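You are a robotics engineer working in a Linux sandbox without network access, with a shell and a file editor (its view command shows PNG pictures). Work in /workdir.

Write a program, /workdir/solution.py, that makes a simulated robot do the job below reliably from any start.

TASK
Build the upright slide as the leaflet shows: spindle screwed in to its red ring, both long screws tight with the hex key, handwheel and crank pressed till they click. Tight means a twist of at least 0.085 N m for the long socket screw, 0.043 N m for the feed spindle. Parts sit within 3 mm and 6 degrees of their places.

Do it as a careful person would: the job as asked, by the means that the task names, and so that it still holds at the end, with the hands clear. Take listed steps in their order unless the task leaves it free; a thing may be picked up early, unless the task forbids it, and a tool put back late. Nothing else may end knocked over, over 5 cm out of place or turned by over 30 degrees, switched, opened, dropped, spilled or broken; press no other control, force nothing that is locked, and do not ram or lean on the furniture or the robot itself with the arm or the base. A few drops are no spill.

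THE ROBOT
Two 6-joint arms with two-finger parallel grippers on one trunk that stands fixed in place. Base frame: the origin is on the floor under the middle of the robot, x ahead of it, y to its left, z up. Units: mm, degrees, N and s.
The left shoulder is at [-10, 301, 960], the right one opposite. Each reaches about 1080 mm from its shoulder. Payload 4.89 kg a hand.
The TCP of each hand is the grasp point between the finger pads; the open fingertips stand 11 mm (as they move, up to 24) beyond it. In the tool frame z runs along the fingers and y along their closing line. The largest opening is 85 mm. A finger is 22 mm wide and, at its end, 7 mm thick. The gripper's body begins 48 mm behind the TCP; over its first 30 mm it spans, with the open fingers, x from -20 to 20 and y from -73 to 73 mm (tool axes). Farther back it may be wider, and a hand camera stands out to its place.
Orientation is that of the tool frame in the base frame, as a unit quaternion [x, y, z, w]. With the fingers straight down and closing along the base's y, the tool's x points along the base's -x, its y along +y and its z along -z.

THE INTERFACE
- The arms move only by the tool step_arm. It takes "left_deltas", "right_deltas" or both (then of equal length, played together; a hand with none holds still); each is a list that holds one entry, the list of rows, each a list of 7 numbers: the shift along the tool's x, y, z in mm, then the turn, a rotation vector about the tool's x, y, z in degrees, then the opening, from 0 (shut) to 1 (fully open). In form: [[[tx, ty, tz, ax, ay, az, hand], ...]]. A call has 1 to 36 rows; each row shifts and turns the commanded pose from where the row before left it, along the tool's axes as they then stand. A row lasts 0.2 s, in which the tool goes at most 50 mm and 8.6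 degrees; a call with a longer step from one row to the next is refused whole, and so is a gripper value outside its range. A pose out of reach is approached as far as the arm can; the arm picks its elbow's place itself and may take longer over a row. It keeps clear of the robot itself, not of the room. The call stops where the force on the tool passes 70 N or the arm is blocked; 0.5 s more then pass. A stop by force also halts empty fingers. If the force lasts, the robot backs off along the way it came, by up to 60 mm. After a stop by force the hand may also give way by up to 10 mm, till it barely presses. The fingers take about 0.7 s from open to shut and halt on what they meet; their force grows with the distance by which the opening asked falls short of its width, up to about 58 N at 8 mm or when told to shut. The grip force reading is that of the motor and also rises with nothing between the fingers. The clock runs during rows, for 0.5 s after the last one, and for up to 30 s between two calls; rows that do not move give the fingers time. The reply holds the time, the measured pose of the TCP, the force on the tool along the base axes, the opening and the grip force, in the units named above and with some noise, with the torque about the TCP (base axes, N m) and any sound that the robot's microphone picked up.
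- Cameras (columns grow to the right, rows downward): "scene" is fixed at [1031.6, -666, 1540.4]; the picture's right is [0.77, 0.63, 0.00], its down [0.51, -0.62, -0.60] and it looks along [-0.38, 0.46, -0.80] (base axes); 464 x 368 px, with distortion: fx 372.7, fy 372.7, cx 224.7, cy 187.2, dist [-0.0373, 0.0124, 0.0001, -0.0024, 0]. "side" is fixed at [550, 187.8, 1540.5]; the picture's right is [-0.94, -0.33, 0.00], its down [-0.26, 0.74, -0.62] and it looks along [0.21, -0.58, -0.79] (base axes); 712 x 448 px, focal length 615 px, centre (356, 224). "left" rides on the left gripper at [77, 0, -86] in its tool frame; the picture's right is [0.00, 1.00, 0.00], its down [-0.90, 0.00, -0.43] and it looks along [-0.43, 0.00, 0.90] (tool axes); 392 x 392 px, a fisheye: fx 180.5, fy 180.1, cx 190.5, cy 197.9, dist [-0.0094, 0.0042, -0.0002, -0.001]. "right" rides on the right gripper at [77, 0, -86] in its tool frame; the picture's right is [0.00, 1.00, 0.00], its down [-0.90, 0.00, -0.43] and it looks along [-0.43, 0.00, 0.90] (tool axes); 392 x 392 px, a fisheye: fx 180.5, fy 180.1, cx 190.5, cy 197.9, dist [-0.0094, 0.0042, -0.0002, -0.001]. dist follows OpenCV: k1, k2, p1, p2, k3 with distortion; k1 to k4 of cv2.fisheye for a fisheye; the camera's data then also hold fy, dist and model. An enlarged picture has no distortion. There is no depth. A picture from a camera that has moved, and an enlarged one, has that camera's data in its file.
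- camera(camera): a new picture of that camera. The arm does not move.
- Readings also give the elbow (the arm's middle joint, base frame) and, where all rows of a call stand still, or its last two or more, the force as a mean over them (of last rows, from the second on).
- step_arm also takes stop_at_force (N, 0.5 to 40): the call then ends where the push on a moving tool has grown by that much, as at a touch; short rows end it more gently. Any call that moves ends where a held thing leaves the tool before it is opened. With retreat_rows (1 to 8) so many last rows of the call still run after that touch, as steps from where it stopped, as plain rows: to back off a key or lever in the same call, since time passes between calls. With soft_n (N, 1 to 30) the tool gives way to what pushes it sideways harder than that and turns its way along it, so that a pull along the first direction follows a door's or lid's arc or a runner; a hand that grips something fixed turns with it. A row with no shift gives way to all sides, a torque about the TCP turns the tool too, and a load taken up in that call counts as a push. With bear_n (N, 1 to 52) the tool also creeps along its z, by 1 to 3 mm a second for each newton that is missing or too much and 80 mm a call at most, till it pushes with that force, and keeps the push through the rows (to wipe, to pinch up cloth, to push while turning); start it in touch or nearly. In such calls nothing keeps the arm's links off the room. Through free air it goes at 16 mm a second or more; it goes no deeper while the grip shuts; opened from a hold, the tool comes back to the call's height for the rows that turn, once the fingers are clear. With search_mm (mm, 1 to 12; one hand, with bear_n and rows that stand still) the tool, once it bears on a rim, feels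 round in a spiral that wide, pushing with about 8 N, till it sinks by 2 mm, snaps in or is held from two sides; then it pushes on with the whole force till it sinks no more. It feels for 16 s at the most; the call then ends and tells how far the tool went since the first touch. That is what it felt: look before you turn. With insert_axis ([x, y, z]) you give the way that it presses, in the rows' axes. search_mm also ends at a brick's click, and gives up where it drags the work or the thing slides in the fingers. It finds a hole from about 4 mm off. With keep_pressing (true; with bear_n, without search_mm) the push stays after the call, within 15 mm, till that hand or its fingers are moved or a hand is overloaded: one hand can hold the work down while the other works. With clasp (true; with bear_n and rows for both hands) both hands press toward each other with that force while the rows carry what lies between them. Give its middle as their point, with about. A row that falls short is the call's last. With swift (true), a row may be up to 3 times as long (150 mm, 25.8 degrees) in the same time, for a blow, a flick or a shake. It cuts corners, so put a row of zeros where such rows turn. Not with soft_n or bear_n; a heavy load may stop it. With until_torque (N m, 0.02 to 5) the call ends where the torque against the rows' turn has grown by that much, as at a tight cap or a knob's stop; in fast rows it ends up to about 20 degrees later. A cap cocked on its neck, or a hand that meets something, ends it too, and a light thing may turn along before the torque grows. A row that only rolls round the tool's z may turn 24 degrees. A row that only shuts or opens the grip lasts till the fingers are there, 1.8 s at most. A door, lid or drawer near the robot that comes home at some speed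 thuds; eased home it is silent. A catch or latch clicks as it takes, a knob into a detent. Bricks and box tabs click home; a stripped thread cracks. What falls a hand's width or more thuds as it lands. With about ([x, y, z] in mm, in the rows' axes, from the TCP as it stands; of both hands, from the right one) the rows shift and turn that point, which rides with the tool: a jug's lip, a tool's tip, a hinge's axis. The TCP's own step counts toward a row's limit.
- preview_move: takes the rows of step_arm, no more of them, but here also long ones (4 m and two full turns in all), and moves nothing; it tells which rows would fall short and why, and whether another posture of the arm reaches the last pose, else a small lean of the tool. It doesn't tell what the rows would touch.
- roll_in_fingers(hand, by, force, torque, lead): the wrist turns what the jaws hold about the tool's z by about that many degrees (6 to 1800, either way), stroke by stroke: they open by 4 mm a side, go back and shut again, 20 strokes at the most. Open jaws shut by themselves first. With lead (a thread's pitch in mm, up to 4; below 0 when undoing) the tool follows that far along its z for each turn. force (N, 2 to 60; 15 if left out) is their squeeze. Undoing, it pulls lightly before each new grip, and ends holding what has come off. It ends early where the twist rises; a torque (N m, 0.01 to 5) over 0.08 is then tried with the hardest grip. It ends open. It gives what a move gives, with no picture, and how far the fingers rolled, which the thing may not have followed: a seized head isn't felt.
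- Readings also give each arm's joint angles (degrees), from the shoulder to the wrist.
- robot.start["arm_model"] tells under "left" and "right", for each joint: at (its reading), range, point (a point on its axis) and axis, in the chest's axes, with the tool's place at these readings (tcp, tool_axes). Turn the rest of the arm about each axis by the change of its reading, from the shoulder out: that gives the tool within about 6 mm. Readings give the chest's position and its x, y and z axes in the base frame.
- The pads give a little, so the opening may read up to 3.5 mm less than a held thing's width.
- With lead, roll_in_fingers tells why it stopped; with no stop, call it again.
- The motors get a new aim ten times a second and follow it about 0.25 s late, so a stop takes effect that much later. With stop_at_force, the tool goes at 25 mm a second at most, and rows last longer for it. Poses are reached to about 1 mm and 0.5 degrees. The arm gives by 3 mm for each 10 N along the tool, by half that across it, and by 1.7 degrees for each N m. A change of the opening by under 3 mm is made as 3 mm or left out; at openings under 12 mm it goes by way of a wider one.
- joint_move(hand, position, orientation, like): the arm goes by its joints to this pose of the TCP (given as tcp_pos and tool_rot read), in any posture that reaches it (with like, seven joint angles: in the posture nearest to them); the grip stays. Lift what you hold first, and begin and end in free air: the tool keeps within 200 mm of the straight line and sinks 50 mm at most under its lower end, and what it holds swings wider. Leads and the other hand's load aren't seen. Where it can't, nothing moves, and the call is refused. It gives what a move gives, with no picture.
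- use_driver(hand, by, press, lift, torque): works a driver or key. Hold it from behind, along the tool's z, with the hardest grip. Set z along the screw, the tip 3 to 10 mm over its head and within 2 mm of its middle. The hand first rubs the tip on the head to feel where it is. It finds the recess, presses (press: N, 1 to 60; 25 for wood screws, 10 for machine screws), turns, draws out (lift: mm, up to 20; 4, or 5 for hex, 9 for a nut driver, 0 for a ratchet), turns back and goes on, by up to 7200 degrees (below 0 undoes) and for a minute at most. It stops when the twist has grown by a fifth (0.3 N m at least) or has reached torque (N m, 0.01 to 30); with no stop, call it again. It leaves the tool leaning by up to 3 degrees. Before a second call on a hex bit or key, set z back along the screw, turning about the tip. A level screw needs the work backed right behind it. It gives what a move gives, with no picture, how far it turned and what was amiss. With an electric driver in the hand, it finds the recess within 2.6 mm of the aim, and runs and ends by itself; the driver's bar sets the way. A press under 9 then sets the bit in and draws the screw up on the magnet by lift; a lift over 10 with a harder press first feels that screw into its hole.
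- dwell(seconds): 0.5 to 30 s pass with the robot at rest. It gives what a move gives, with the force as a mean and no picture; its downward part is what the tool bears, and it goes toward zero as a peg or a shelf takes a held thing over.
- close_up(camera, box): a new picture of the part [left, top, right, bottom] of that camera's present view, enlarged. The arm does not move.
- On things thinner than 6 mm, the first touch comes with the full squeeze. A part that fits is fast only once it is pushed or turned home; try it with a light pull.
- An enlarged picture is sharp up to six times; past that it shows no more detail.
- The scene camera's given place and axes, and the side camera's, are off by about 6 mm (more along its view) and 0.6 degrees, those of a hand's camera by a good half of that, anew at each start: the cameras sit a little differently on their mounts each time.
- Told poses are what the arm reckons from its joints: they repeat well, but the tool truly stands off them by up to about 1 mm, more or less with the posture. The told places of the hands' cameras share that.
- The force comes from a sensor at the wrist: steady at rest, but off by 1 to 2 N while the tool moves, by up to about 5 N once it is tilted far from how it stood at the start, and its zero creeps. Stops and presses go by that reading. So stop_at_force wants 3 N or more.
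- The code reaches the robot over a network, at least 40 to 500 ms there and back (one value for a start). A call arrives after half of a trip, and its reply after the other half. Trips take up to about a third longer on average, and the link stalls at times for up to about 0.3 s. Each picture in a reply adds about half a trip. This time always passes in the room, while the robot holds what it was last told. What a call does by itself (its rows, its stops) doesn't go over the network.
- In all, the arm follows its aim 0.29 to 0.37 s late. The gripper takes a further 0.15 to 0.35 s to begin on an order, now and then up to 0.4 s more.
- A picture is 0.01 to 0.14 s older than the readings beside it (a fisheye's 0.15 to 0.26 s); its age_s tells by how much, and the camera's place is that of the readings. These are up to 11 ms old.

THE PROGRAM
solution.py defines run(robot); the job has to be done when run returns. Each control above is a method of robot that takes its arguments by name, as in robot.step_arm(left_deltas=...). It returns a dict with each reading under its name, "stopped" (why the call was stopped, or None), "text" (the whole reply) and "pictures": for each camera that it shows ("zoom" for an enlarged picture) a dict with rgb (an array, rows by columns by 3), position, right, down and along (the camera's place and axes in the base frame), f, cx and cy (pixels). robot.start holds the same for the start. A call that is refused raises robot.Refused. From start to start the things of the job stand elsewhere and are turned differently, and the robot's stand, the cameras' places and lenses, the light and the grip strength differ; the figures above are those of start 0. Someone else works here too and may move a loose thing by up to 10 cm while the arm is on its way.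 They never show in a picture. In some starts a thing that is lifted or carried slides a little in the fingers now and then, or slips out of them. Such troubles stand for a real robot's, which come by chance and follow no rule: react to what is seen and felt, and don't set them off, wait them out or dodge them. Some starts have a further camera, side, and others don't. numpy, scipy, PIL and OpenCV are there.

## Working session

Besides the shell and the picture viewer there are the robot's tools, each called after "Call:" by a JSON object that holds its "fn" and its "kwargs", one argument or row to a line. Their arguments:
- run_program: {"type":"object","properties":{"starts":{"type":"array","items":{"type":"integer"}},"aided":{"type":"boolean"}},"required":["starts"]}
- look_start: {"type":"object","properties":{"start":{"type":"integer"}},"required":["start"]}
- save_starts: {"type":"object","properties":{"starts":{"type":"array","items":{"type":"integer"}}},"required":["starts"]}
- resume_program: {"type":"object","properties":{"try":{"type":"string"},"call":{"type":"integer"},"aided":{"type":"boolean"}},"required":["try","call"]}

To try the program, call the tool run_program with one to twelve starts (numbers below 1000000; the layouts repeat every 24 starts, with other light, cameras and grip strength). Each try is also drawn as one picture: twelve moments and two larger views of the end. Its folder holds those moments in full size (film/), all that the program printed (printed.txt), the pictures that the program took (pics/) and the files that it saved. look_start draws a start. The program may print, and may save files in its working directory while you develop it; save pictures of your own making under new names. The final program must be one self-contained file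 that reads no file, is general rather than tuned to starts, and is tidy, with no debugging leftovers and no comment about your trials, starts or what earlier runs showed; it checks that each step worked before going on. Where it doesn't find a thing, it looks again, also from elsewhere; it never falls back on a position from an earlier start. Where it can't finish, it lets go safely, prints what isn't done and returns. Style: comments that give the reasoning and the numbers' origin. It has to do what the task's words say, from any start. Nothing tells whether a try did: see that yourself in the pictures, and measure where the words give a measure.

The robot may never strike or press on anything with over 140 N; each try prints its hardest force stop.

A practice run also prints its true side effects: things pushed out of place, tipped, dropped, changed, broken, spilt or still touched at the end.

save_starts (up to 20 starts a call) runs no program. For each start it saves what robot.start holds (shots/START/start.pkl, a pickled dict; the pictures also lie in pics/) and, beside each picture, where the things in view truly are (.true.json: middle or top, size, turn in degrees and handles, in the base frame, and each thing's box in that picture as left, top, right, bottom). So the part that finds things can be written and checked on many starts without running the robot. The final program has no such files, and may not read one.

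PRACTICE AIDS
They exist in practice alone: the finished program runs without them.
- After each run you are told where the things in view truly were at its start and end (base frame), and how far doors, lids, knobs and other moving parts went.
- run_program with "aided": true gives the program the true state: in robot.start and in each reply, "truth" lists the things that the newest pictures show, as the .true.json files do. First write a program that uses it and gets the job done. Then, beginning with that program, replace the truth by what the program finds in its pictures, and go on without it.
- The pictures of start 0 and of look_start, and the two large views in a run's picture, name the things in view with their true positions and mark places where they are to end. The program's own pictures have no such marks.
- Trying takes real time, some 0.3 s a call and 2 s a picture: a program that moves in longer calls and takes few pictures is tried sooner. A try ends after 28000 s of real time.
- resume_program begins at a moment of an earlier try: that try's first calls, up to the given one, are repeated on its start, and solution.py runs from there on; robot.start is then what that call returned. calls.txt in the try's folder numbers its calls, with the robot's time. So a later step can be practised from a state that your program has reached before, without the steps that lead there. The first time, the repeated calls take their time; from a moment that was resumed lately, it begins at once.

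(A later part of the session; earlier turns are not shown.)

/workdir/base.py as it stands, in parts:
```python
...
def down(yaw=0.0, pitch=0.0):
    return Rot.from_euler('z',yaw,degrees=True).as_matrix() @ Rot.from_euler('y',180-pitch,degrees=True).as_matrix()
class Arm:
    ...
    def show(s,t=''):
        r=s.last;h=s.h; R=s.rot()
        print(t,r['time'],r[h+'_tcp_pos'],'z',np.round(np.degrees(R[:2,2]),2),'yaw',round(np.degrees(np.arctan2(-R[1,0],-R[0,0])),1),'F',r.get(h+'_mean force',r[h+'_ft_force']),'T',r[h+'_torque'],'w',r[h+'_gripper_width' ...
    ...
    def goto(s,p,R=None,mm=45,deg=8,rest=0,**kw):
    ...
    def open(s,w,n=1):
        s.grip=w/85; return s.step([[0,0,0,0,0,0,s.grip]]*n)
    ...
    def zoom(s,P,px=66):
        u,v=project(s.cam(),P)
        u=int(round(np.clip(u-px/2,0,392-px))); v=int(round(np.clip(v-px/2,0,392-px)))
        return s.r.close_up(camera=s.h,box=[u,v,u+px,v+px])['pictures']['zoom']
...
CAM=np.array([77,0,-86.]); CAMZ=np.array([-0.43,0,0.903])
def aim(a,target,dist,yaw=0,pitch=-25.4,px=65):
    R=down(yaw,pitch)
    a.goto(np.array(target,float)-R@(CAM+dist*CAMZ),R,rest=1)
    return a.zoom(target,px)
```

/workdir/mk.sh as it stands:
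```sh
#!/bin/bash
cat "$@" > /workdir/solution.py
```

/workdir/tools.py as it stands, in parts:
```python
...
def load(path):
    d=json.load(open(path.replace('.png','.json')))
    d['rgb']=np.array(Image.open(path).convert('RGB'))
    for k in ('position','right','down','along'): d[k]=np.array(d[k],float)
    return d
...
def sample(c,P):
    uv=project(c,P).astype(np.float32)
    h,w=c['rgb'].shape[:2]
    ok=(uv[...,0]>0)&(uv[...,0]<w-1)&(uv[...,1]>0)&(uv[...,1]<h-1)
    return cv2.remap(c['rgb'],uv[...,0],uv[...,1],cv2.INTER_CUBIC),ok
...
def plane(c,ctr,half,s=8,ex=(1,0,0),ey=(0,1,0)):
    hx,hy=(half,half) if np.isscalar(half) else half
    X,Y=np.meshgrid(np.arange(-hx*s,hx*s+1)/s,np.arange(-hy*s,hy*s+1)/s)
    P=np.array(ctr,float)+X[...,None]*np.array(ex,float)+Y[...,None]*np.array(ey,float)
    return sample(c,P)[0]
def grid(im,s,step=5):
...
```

View /workdir/tmp/a.png

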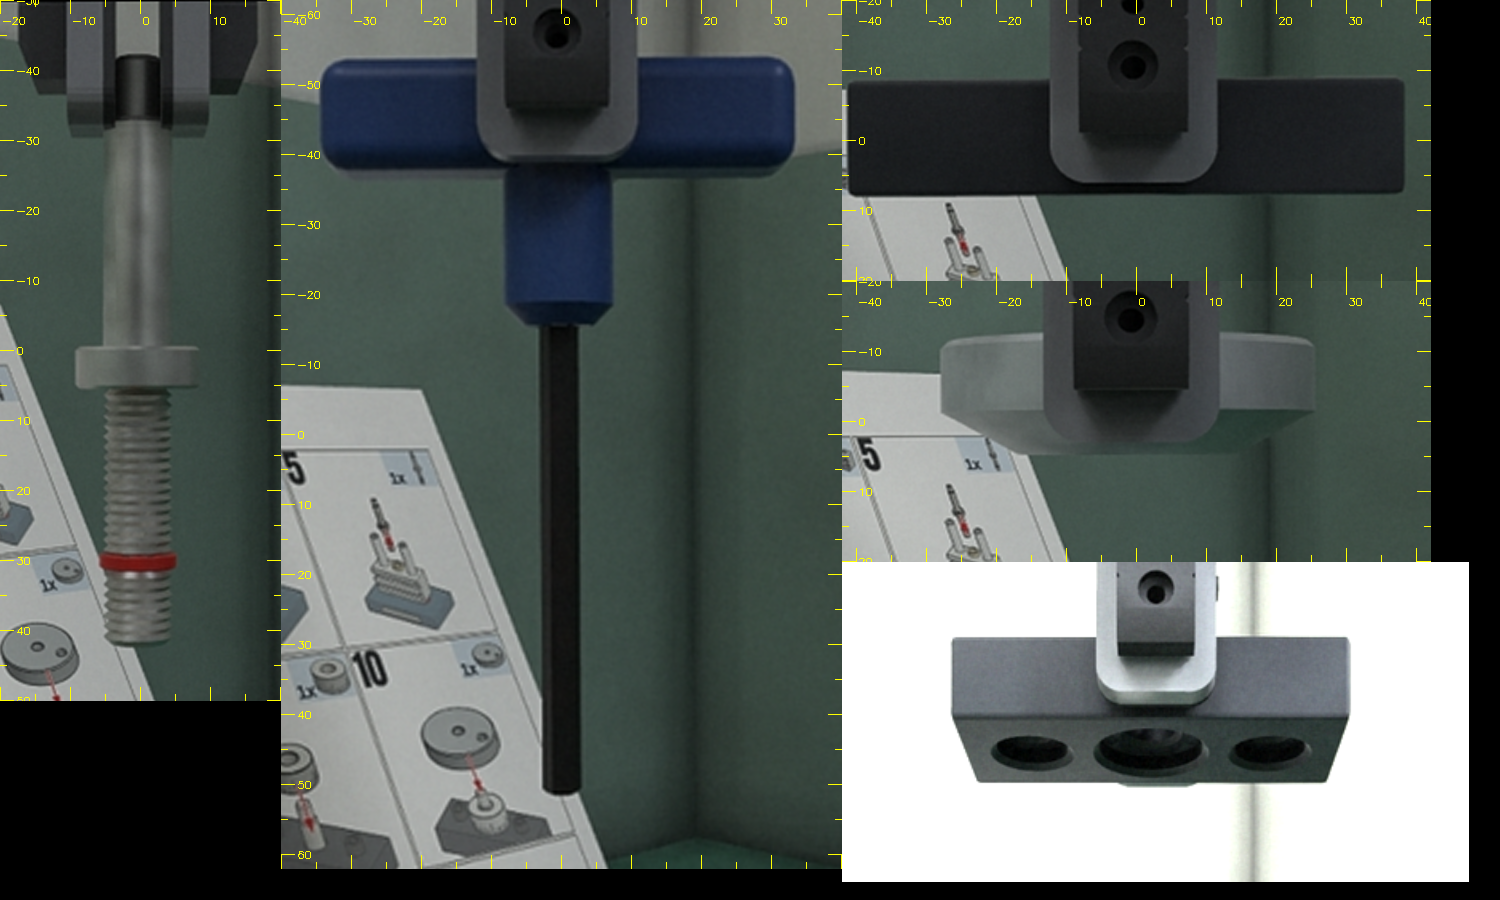

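```bash
cd /workdir; cat > t1.py <<'EOF'
def run(robot):
    a=Arm(robot,'right'); b=Arm(robot,'left')
    Rb=down(-45,65); C=np.array([520,130,1030.]); b.goto(C-Rb@CAM,Rb,rest=2); b.show('left')
    V=C+420*(Rb@CAMZ); print(V)
    for w,yaw in ((85,-45),(85,45),(35,-45),(12,-45)):
        a.grip=w/85; a.goto(V-[0,0,90],down(yaw),rest=3); a.show('g'); b.zoom(V,130)
    b.goto([450,450,1100],down(0))
    a.grip=1
    def nadir(T,h,px,yaw=0):
        R=down(yaw); a.goto([a.p[0],a.p[1],max(a.p[2],930)]); p=np.array(T,float)+[0,0,h]-R@CAM
        a.goto([p[0],p[1],max(p[2],930)],R); a.goto(p,rest=2); a.zoom(T,px)
    nadir([836,-300,762],200,130); a.zoom([836,-300,762],66)
    nadir([836,-531,748],140,66)
    nadir([710,-440,756],150,80)
    nadir([652,-508,752],140,66)
    nadir([703,-364,756],150,100)
    nadir([671,-317,747],140,66)
    nadir([613,-183,746],160,66)
    nadir([633,-77,776],210,80,90)
    nadir([730,-190,844],150,66)
    nadir([775,-190,829],160,66)
    nadir([720,-122,868],140,66)
    nadir([776,-122,850],160,90)
    nadir([750,-150,780],260,150)
    aim(a,[633,-77,760],260,0,25,66)
    aim(a,[633,-77,760],260,-70,25,66)
    aim(a,[730,-150,790],330,60,30,110)
    a.goto([800,-100,1050],down(0),rest=2); robot.camera(camera='right'); a.zoom([950,0,740],200)
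EOF
./mk.sh base.py t1.py
```

```text
(no output)
```

Call:
{"fn": "run_program", "kwargs": {
  "starts": [0]
}}

```text
start 0: the program ran to its end; ended at 91 s after 72 calls; force stops 1, the hardest at 70 N; side effects: none; picture: runs/010_start0/film.png
truly, at the start (base frame, mm): slide foot middle [836.0, -300.0, 751.0], turned 58.0 degrees; guide column middle [685.0, -190.0, 794.0], turned -90.0 degrees; red buffer ring middle [665.0, -272.0, 744.0], turned 32.0 degrees; guide column middle [730.0, -190.0, 794.0], turned -90.0 degrees; red buffer ring middle [836.0, -531.0, 744.0], turned -68.0 degrees; slide table middle [633.0, -77.0, 761.0], turned -90.0 degrees; thrust ring middle [671.0, -317.0, 743.0], turned 68.0 degrees; head plate middle [703.0, -364.0, 748.0], turned -175.0 degrees; graduated collar middle [652.0, -508.0, 746.0], turned -6.0 degrees; long socket screw middle [684.0, -122.0, 806.0], turned -90.0 degrees; long socket screw middle [720.0, -122.0, 806.0], turned -90.0 degrees; feed spindle middle [775.0, -190.0, 786.0], turned -90.0 degrees; slide handwheel middle [710.0, -440.0, 748.0], turned 87.0 degrees; crank handle middle [613.0, -183.0, 746.0], turned 57.0 degrees; stepped shaft middle [680.0, -10.0, 774.0], turned -90.0 degrees; short shaft middle [715.0, -10.0, 767.0], turned -90.0 degrees
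truly, at the end (base frame, mm): slide foot middle [836.0, -300.0, 751.0], turned 58.0 degrees; guide column middle [685.0, -190.0, 794.0], turned -90.0 degrees; red buffer ring middle [665.0, -272.0, 744.0], turned 32.0 degrees; guide column middle [730.0, -190.0, 794.0], turned -90.0 degrees; red buffer ring middle [836.0, -531.0, 744.0], turned -68.0 degrees; slide table middle [633.0, -77.0, 761.0], turned -90.0 degrees; thrust ring middle [671.0, -317.0, 743.0], turned 68.0 degrees; head plate middle [703.0, -364.0, 748.0], turned -175.0 degrees; graduated collar middle [652.0, -508.0, 746.0], turned -6.0 degrees; long socket screw middle [684.0, -120.0, 806.0], turned -90.0 degrees; long socket screw middle [720.0, -122.0, 806.0], turned -90.0 degrees; feed spindle middle [775.0, -190.0, 786.0], turned -90.0 degrees; slide handwheel middle [710.0, -440.0, 748.0], turned 87.0 degrees; crank handle middle [613.0, -183.0, 746.0], turned 57.0 degrees; blue hex key middle [776.0, -122.0, 797.0], turned -90.0 degrees; red cross screwdriver middle [899.0, 40.0, 797.0], turned -90.0 degrees
left 3.1 [598.3, 51.1, 1063.3] z [ 36.81 -36.55] yaw -44.5 F [1.56, -1.07, 2.77] T [0.22, 0.32, -0.08] w 85.3 0.1 
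[ 817.02101617 -167.02101617 1033.39698439]
g 6.4 [817.1, -167.1, 942.8] z [-0.11  0.04] yaw -45.0 F [0.5, 0.41, -0.03] T [-0.07, -0.02, -0.01] w 85.3 0.0 
g 10.3 [817.1, -167.2, 943.2] z [ 0.41 -0.08] yaw 44.9 F [0.89, 0.13, -0.21] T [-0.05, 0.12, -0.01] w 85.3 0.0 
g 14.1 [816.9, -167.1, 942.8] z [ 0.02 -0.26] yaw -44.8 F [0.6, -0.22, 0.24] T [-0.01, 0.08, 0.02] w 35.1 0.0 
g 16.4 [816.9, -167.1, 942.8] z [ 0.02 -0.26] yaw -44.8 F [0.67, -0.29, 0.38] T [0.0, 0.07, 0.02] w 12.5 0.1
```

```bash
cd /workdir; R=$(ls -d runs/* | tail -1); cat $R/printed.txt | cut -c1-220; cat >> tools.py <<'EOF'
def corr(c,x=(0.6,-1.2,-6.3,-0.06,-0.11,0.02)):
    c=dict(c); Rc=np.stack([c['right'],c['down'],c['along']],1)
    c['position']=c['position']+Rc@x[:3]; Rc=Rc@Rot.from_rotvec(x[3:],degrees=True).as_matrix()
    c['right'],c['down'],c['along']=Rc.T; return c
def hstack(ims):
    h=max(i.shape[0] for i in ims); return np.hstack([np.pad(i,((0,h-i.shape[0]),(0,0),(0,0))) for i in ims])
def vstack(ims):
    w=max(i.shape[1] for i in ims); return np.vstack([np.pad(i,((0,0),(0,w-i.shape[1]),(0,0))) for i in ims])
def gam(im,g=0.6): return (255*(im/255.)**g).astype(np.uint8)
def save(im,f='tmp/a.png'): Image.fromarray(im).save(f)
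EOF
python3 -c "
from tools import *
fs=sorted(glob.glob('$R/pics/*zoom.png')); print(len(fs))
Rb=np.array([1,-1,0])/2**.5
V=np.array([520,130,1030.])+420*np.array([.7071,-.7071,0.008]); ex=np.array([-1,-1,0])/2**.5
ims=[grid(gam(plane(load(f),V-[0,0,90]+[0,0,100],(110,140),2.1,ex,(0,0,-1))),2.1,10) for f in fs[:4]]
save(hstack(ims))
"
```

```text
left 3.1 [598.3, 51.1, 1063.3] z [ 36.81 -36.55] yaw -44.5 F [1.56, -1.07, 2.77] T [0.22, 0.32, -0.08] w 85.3 0.1 
[ 817.02101617 -167.02101617 1033.39698439]
g 6.4 [817.1, -167.1, 942.8] z [-0.11  0.04] yaw -45.0 F [0.5, 0.41, -0.03] T [-0.07, -0.02, -0.01] w 85.3 0.0 
g 10.3 [817.1, -167.2, 943.2] z [ 0.41 -0.08] yaw 44.9 F [0.89, 0.13, -0.21] T [-0.05, 0.12, -0.01] w 85.3 0.0 
g 14.1 [816.9, -167.1, 942.8] z [ 0.02 -0.26] yaw -44.8 F [0.6, -0.22, 0.24] T [-0.01, 0.08, 0.02] w 35.1 0.0 
g 16.4 [816.9, -167.1, 942.8] z [ 0.02 -0.26] yaw -44.8 F [0.67, -0.29, 0.38] T [0.0, 0.07, 0.02] w 12.5 0.1 
22
```

View /workdir/tmp/a.png

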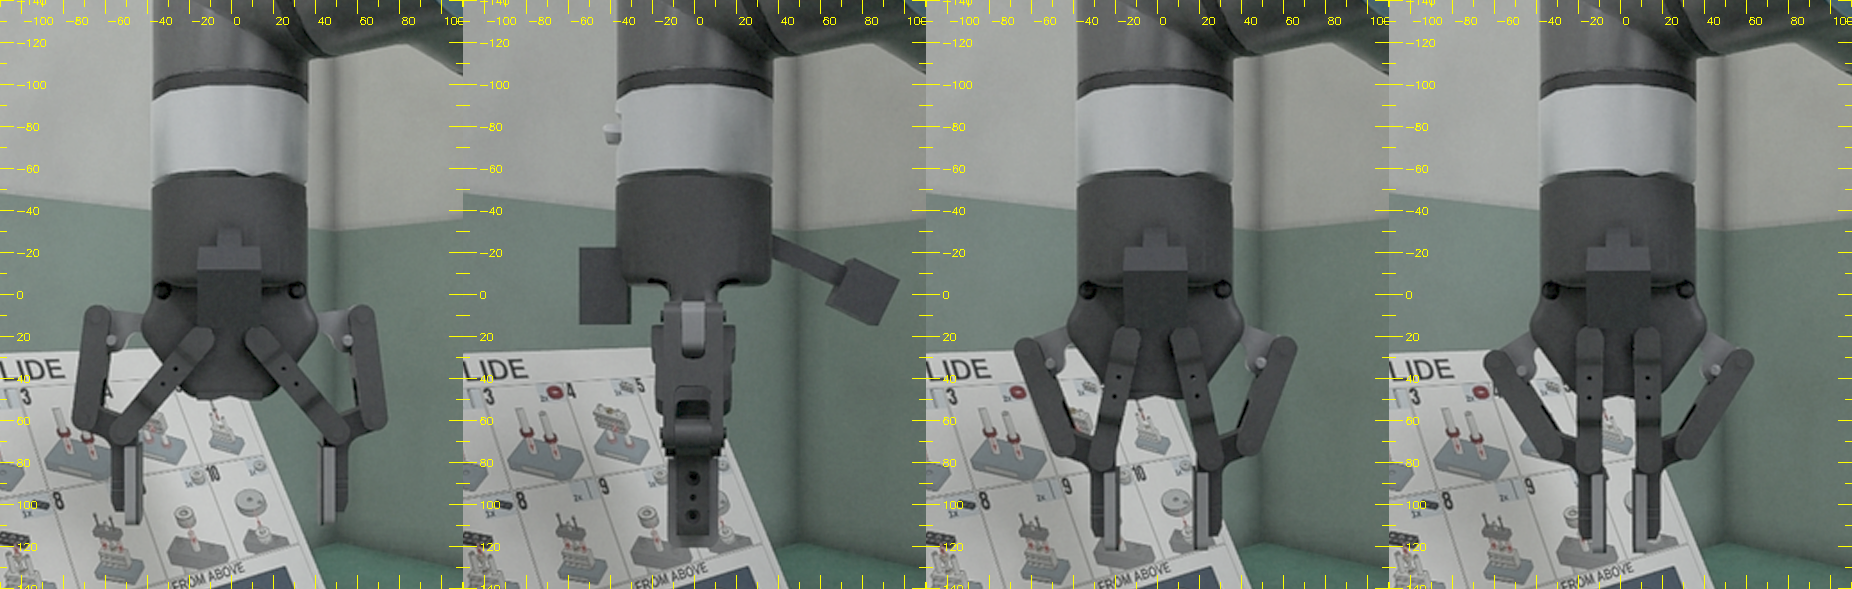

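```bash
cd /workdir; python3 -c "
from tools import *
fs=sorted(glob.glob('runs/010_start0/pics/*zoom.png'))[4:]
L=lambda i:corr(load(fs[i]))
def rect(i,T,h,s,yaw=0,step=5):
    c,sn=np.cos(np.radians(yaw)),np.sin(np.radians(yaw))
    return grid(gam(plane(L(i),np.array(T)-[0,0,1.5],h,s,(c,sn,0),(sn,-c,0)),0.7),s,step)
r1=hstack([rect(0,[836,-300,762],(64,44),5,58),rect(1,[836,-300,762],(36,16),10,58),rect(2,[836,-531,748],15,14)])
r2=hstack([rect(3,[710,-440,756],30,8,87),rect(4,[652,-508,752],15,14),rect(6,[671,-317,747],15,14),rect(7,[613,-183,746.5],(22,12),11,57)])
r3=hstack([rect(5,[703,-364,756],(42,20),10,-175),rect(8,[633,-77,776],(42,24),10,-90)])
save(vstack([r1,r2,r3]))
r1=hstack([rect(9,[730,-190,844],12,16),rect(10,[775,-190,829],12,16),rect(11,[720,-122,868],12,16),rect(12,[776,-122,850],(38,14),8,90)])
r2=hstack([rect(13,[750,-150,780],(130,100),2.4,0,10),gam(L(14)['rgb'][::-1,::-1]),gam(L(15)['rgb'][::-1,::-1]),gam(L(16)['rgb'][::-1,::-1])])
r3=hstack([gam(L(17)['rgb'][::-1,::-1]),grid(gam(plane(corr(load(glob.glob('runs/010_start0/pics/0[1-9]*right.png')[0])),[900,-100,740],(400,500),0.55,(1,0,0),(0,-1,0))),0.55,50)])
save(vstack([r1,r2,r3]),'tmp/b.png')
"
```

```text
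(no output)
```

View /workdir/tmp/a.png

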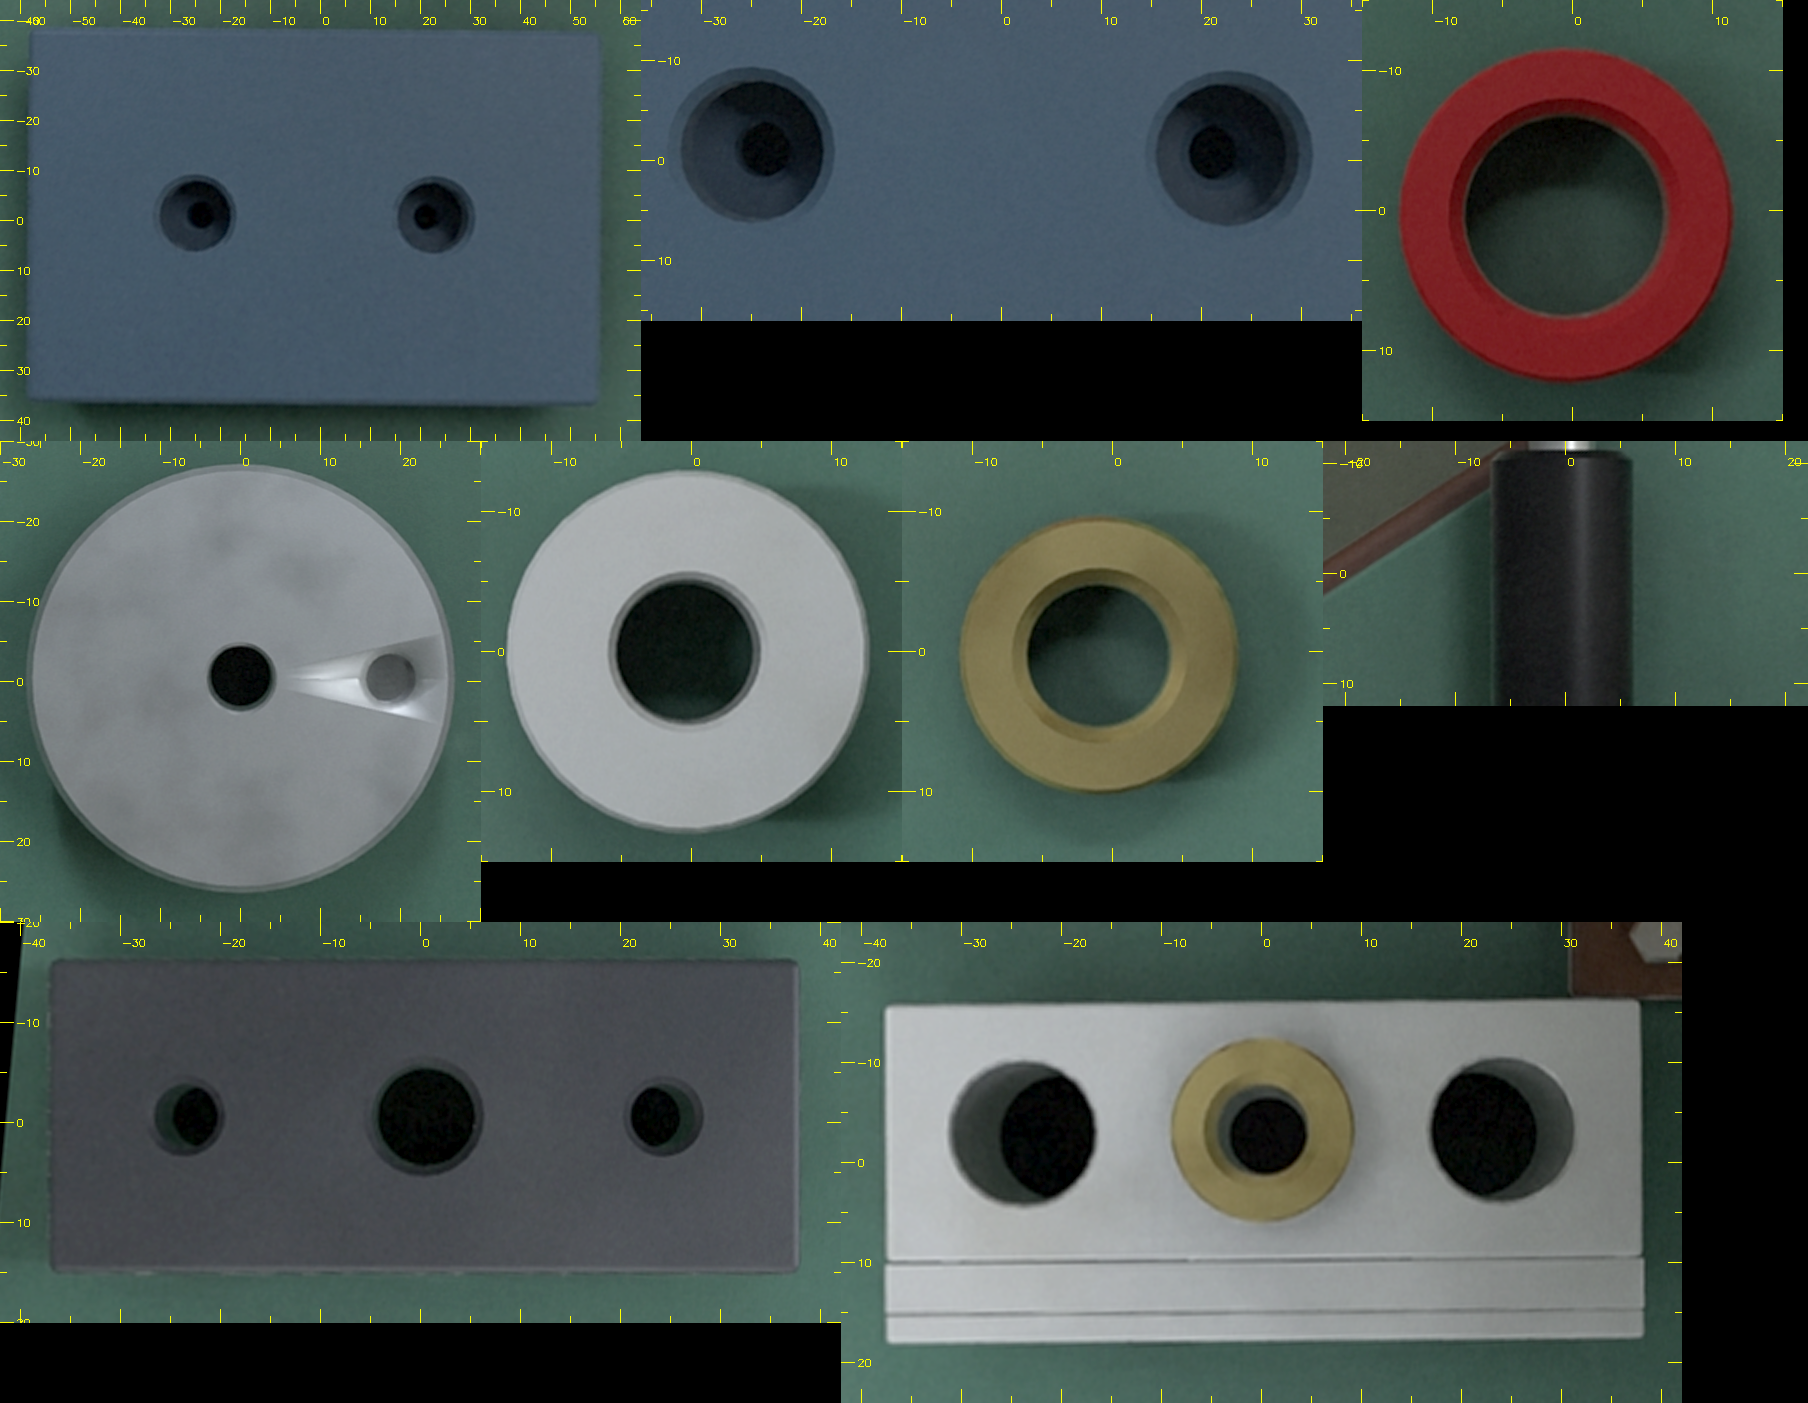

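View /workdir/tmp/b.png

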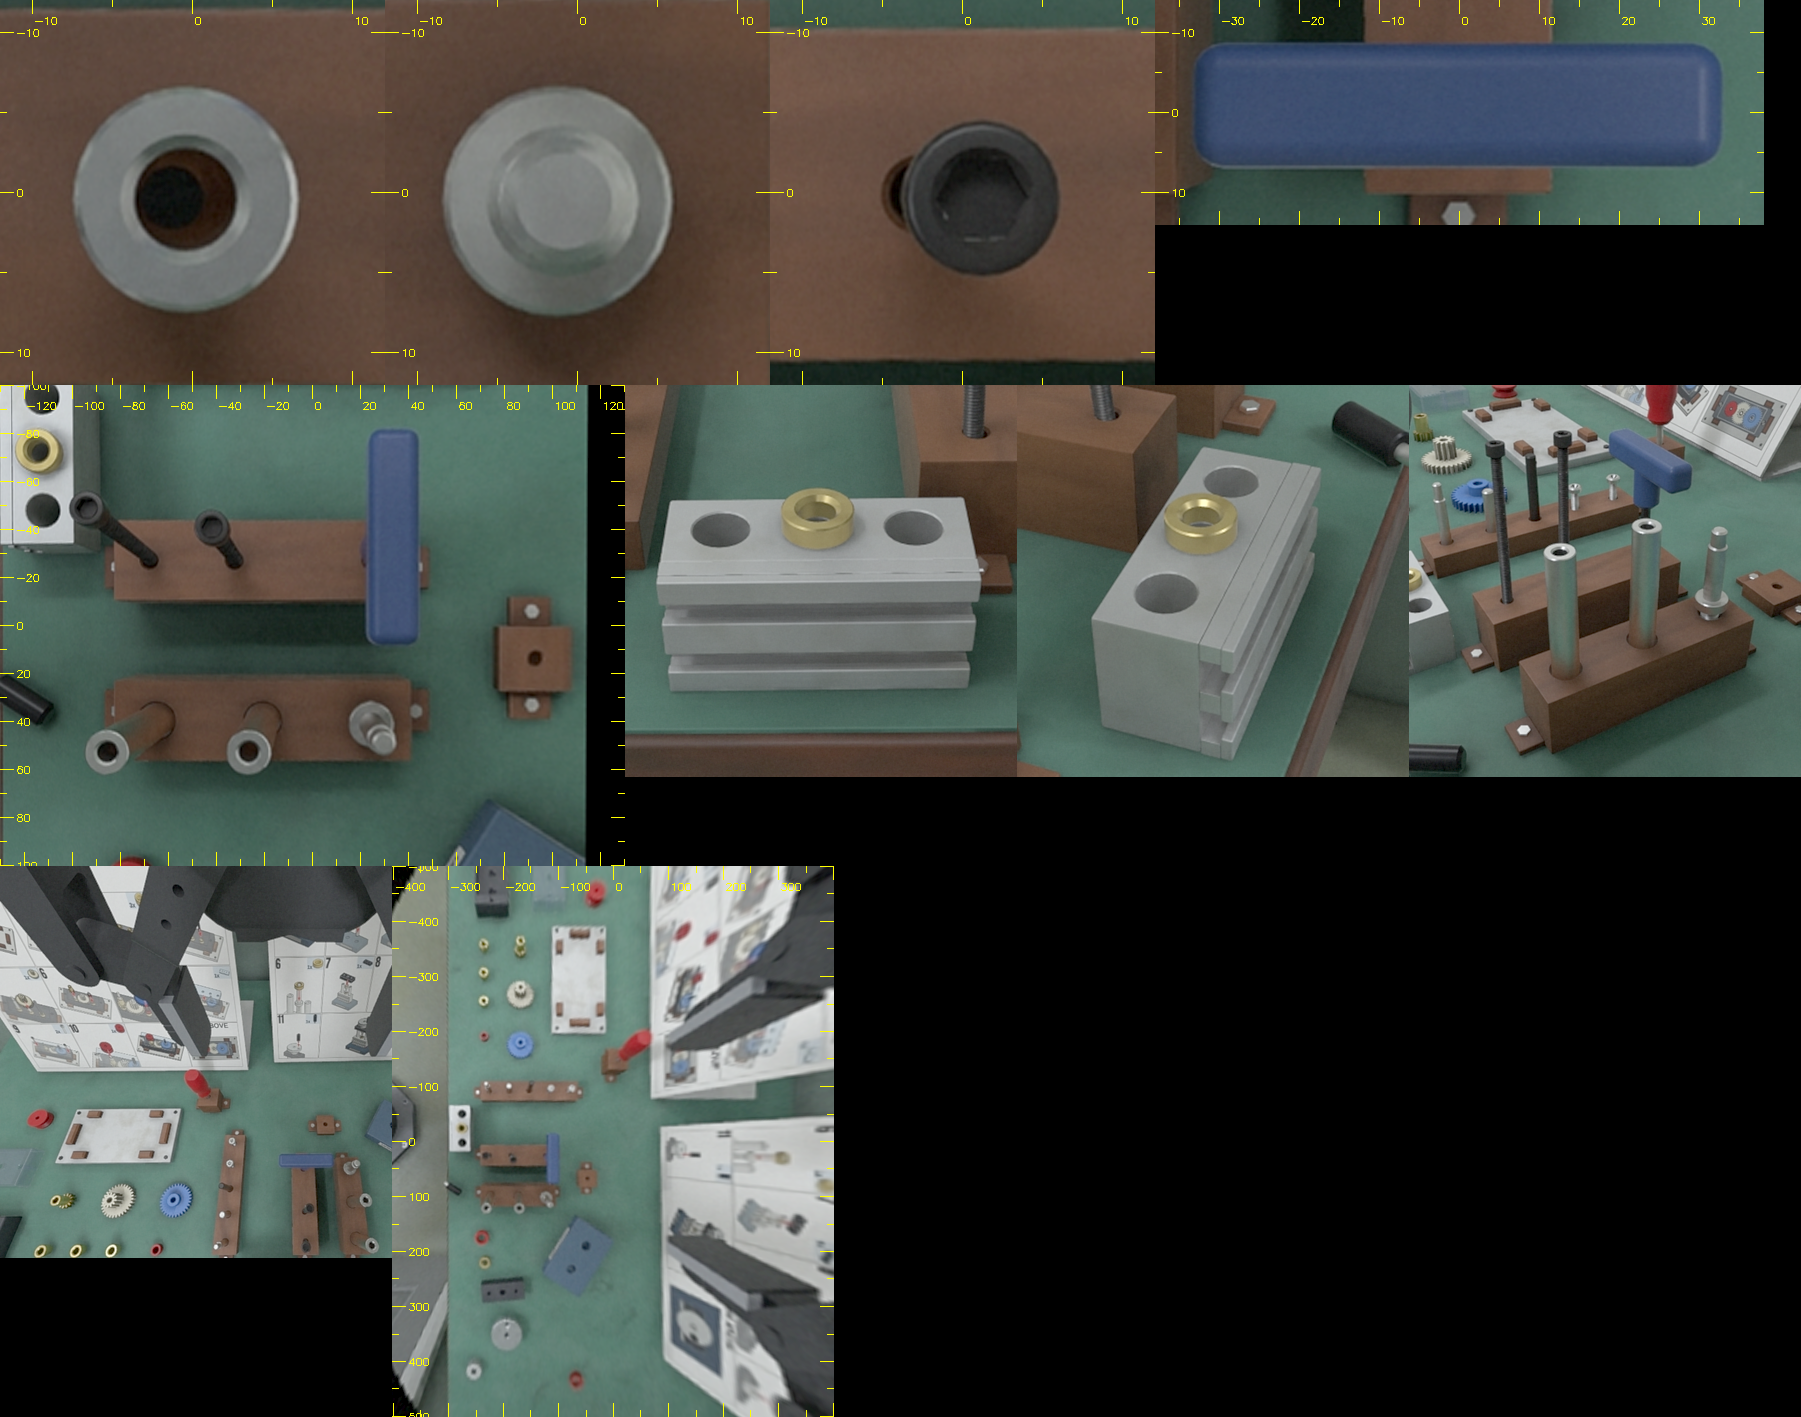

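```bash
cd /workdir; grep -l door shots/*/pics/*.true.json | head; python3 -c "
from tools import *
ims=[]
for s in (18,21,10):
    d=pickle.load(open(f'shots/{s}/start.pkl','rb'))
    row=[]
    for c in ('right','left','scene','side'):
        p=d['pictures'][c]
        X,Y=np.meshgrid(np.arange(0,1401,3.),np.arange(900,-901,-3.)); P=np.stack([X,Y,0*X+740],-1)
        im,ok=sample(p,P); im=gam(im,0.7); im[~ok]=0; im[(P-p['position'])@p['along']<0]=0
        for k in range(0,1401,200): im[:,k//3:k//3+1][::4]=255
        for k in range(-800,801,200): im[(900-k)//3,::4]=255 if k else (255,0,0)
        row.append(im)
    ims.append(hstack(row))
save(vstack(ims))
"
```

```text
shots/18/pics/000_left.true.json
shots/18/pics/000_right.true.json
shots/18/pics/000_scene.true.json
shots/18/pics/000_side.true.json/workdir/tools.py:24: RuntimeWarning: overflow encountered in cast
  uv=project(c,P).astype(np.float32)
```

View /workdir/tmp/a.png

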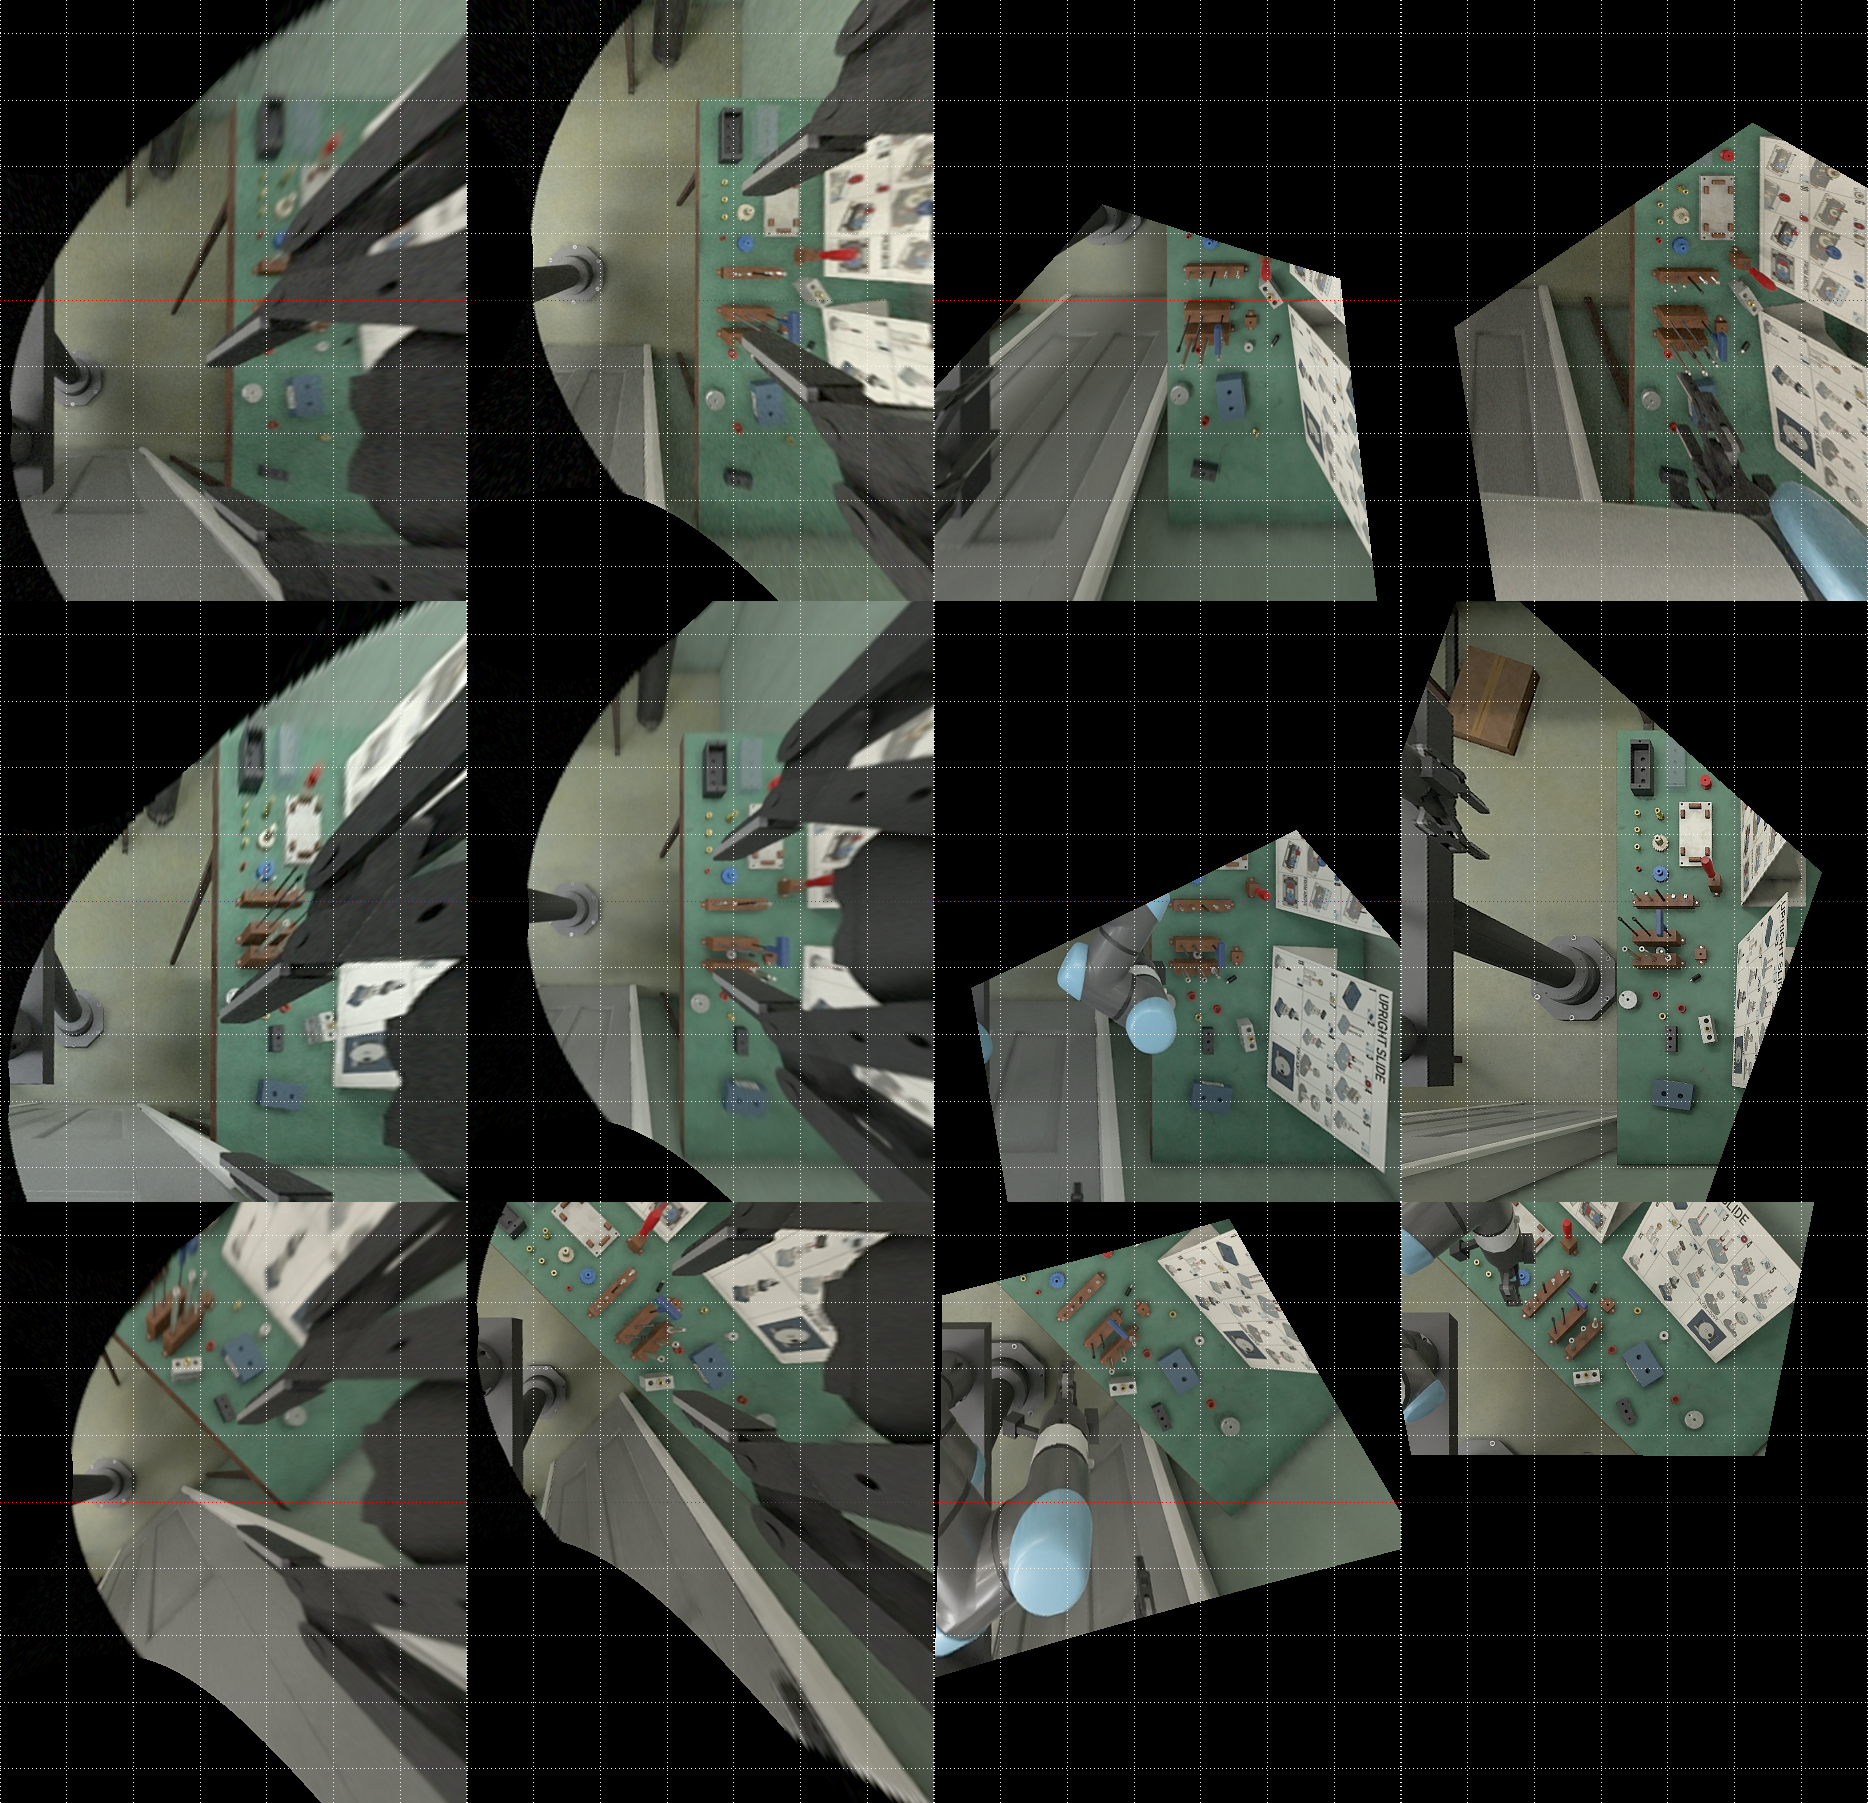

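```bash
cd /workdir; cat >> tools.py <<'EOF'
def truth(s):
    seen={}
    for f in sorted(glob.glob(f'shots/{s}/pics/*.true.json')):
        for t in json.load(open(f))['things']:
            if 'yaw' in t: seen[(t['name'],tuple(t['centre']))]=t
    return [seen[k] for k in sorted(seen)]
def rackframe(s):
    T=truth(s); c=[np.array(t['centre']) for t in T if t['name']=='guide column']
    ex=(c[1]-c[0]); ex/=np.linalg.norm(ex); ang=np.round(np.degrees(np.arctan2(ex[1],ex[0]))/45)*45
    ex=np.array([np.cos(np.radians(ang)),np.sin(np.radians(ang)),0]); ey=np.array([-ex[1],ex[0],0]); o=c[0].copy(); o[2]=740
    return o,ex,ey
EOF
cat > an2.py <<'EOF'
from tools import *
import warnings; warnings.simplefilter('ignore')
def chroma(c):
    l=np.log(c.astype(float)+4); return l[...,1]-l[...,0], l[...,1]-l[...,2], l.mean(-1)
for s in range(0,24,2):
    d=pickle.load(open(f'shots/{s}/start.pkl','rb')); o,ex,ey=rackframe(s)
    line=f'{s:2d} '
    for c in ('right','left','scene'):
        p=d['pictures'][c]; line+=' | '
        for name,xs,ys,z in (('b',(-60,250),(-100,100),0),('be',(-60,100),(-560,-420),0),('w',(-60,200),(-700,-620),0),('f',(-400,-150),(100,400),0)):
            X,Y=np.meshgrid(np.linspace(*xs,30),np.linspace(*ys,30)); P=o+X[...,None]*ex+Y[...,None]*ey
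            im,ok=sample(p,P); a,b,l=chroma(im[ok])
            if name=='b' and ok.any(): m=a>0.15; a,b,l=a[m],b[m],l[m]
            line+=f'{name} {np.median(a):.2f},{np.median(b):5.2f} ' if len(a)>50 else ' '*(len(name)+12)
    print(line)
EOF
python3 an2.py; python3 -c "
from tools import *
import warnings; warnings.simplefilter('ignore')
rows=[]
for s in (0,7,3,16,12,22):
    d=pickle.load(open(f'shots/{s}/start.pkl','rb')); row=[]
    for c in ('right','left','scene','side'):
        im=cv2.GaussianBlur(d['pictures'][c]['rgb'].astype(np.float32),(0,0),0.8); l=np.log(im+4); g=l[...,1]-l[...,0]
        row.append(cv2.resize(cv2.applyColorMap(np.clip(g/0.8*255,0,255).astype(np.uint8),cv2.COLORMAP_JET)[...,::-1],None,fx=.62,fy=.62))
    rows.append(hstack(row))
save(vstack(rows))"
```

```text
 0  | b 0.38, 0.14 be 0.48, 0.16 w 0.22, 0.11 f 0.07, 0.16  | b 0.44, 0.16 be 0.47, 0.17 w 0.21, 0.11 f 0.06, 0.12  | b 0.37, 0.15 be 0.40, 0.16              f 0.04, 0.18 
 2  | b 0.38, 0.22 be 0.42, 0.23 w 0.17, 0.17 f 0.02, 0.24  | b 0.40, 0.23 be 0.43, 0.24 w 0.16, 0.17 f 0.02, 0.20  | b 0.35, 0.25 be 0.38, 0.27 w 0.12, 0.20 f -0.03, 0.26 
 4  | b 0.37, 0.32 be 0.37, 0.32 w 0.14, 0.28 f 0.01, 0.34  | b 0.37, 0.31 be 0.39, 0.33 w 0.13, 0.27 f -0.01, 0.29  | b 0.40, 0.33 be 0.43, 0.35 w 0.16, 0.27              
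 6  | b 0.39, 0.27 be 0.05, 0.19 w 0.04, 0.18 f 0.03, 0.30  | b 0.43, 0.26 be 0.46, 0.27 w 0.21, 0.21 f 0.05, 0.24  | b 0.42, 0.22 be 0.46, 0.24 w 0.20, 0.18              
 8  | b 0.35, 0.23 be 0.41, 0.25 w 0.01, 0.10 f 0.03, 0.26  | b 0.42, 0.21 be 0.47, 0.24 w 0.20, 0.16 f 0.05, 0.20  | b 0.44, 0.24 be 0.47, 0.26 w 0.20, 0.19 f 0.06, 0.27 
10  | b 0.38, 0.25 be 0.42, 0.27 w 0.15, 0.20 f 0.00, 0.00  | b 0.40, 0.26 be 0.00, 0.10 w 0.00, 0.09 f 0.00, 0.17  | b 0.39, 0.25 be 0.43, 0.27 w 0.16, 0.21 f 0.00, 0.13 
12  | b 0.39, 0.18 be 0.36, 0.17 w 0.18, 0.15 f 0.05, 0.21  | b 0.38, 0.22 be 0.42, 0.25 w 0.16, 0.19 f 0.02, 0.22  | b 0.40, 0.21 be 0.43, 0.23 w 0.17, 0.18 f 0.02, 0.15 
14  | b 0.39, 0.17 be 0.08, 0.09 w 0.08, 0.08 f 0.06, 0.21  | b 0.44, 0.17 be 0.45, 0.17              f 0.06, 0.12  | b 0.39, 0.20 be 0.42, 0.22 w 0.16, 0.16              
16  | b 0.41, 0.27 be 0.46, 0.27 w 0.20, 0.21 f 0.05, 0.24  | b 0.31, 0.31 be 0.34, 0.31              f -0.06, 0.26  | b 0.39, 0.26 be 0.44, 0.27 w 0.17, 0.21 f 0.01, 0.14 
18  | b 0.41, 0.24 be 0.41, 0.23 w 0.01, 0.09 f 0.04, 0.27  | b 0.39, 0.26 be 0.41, 0.27 w 0.18, 0.23 f 0.03, 0.26  | b 0.41, 0.24 be 0.44, 0.26 w 0.19, 0.20 f 0.04, 0.19 
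20  | b 0.41, 0.28 be 0.44, 0.30 w 0.03, 0.17 f 0.00, 0.18  | b 0.37, 0.26 be 0.00, 0.13 w -0.03, 0.11 f -0.01, 0.18  | b 0.37, 0.26 be 0.43, 0.29 w 0.16, 0.23 f 0.00, 0.15 
22  | b 0.34, 0.25 be 0.42, 0.28 w 0.15, 0.22 f 0.01, 0.27  | b 0.42, 0.23 be 0.45, 0.25 w 0.19, 0.19 f 0.05, 0.21  | b 0.42, 0.23 be 0.45, 0.25 w 0.18, 0.18 f 0.05, 0.21 
```

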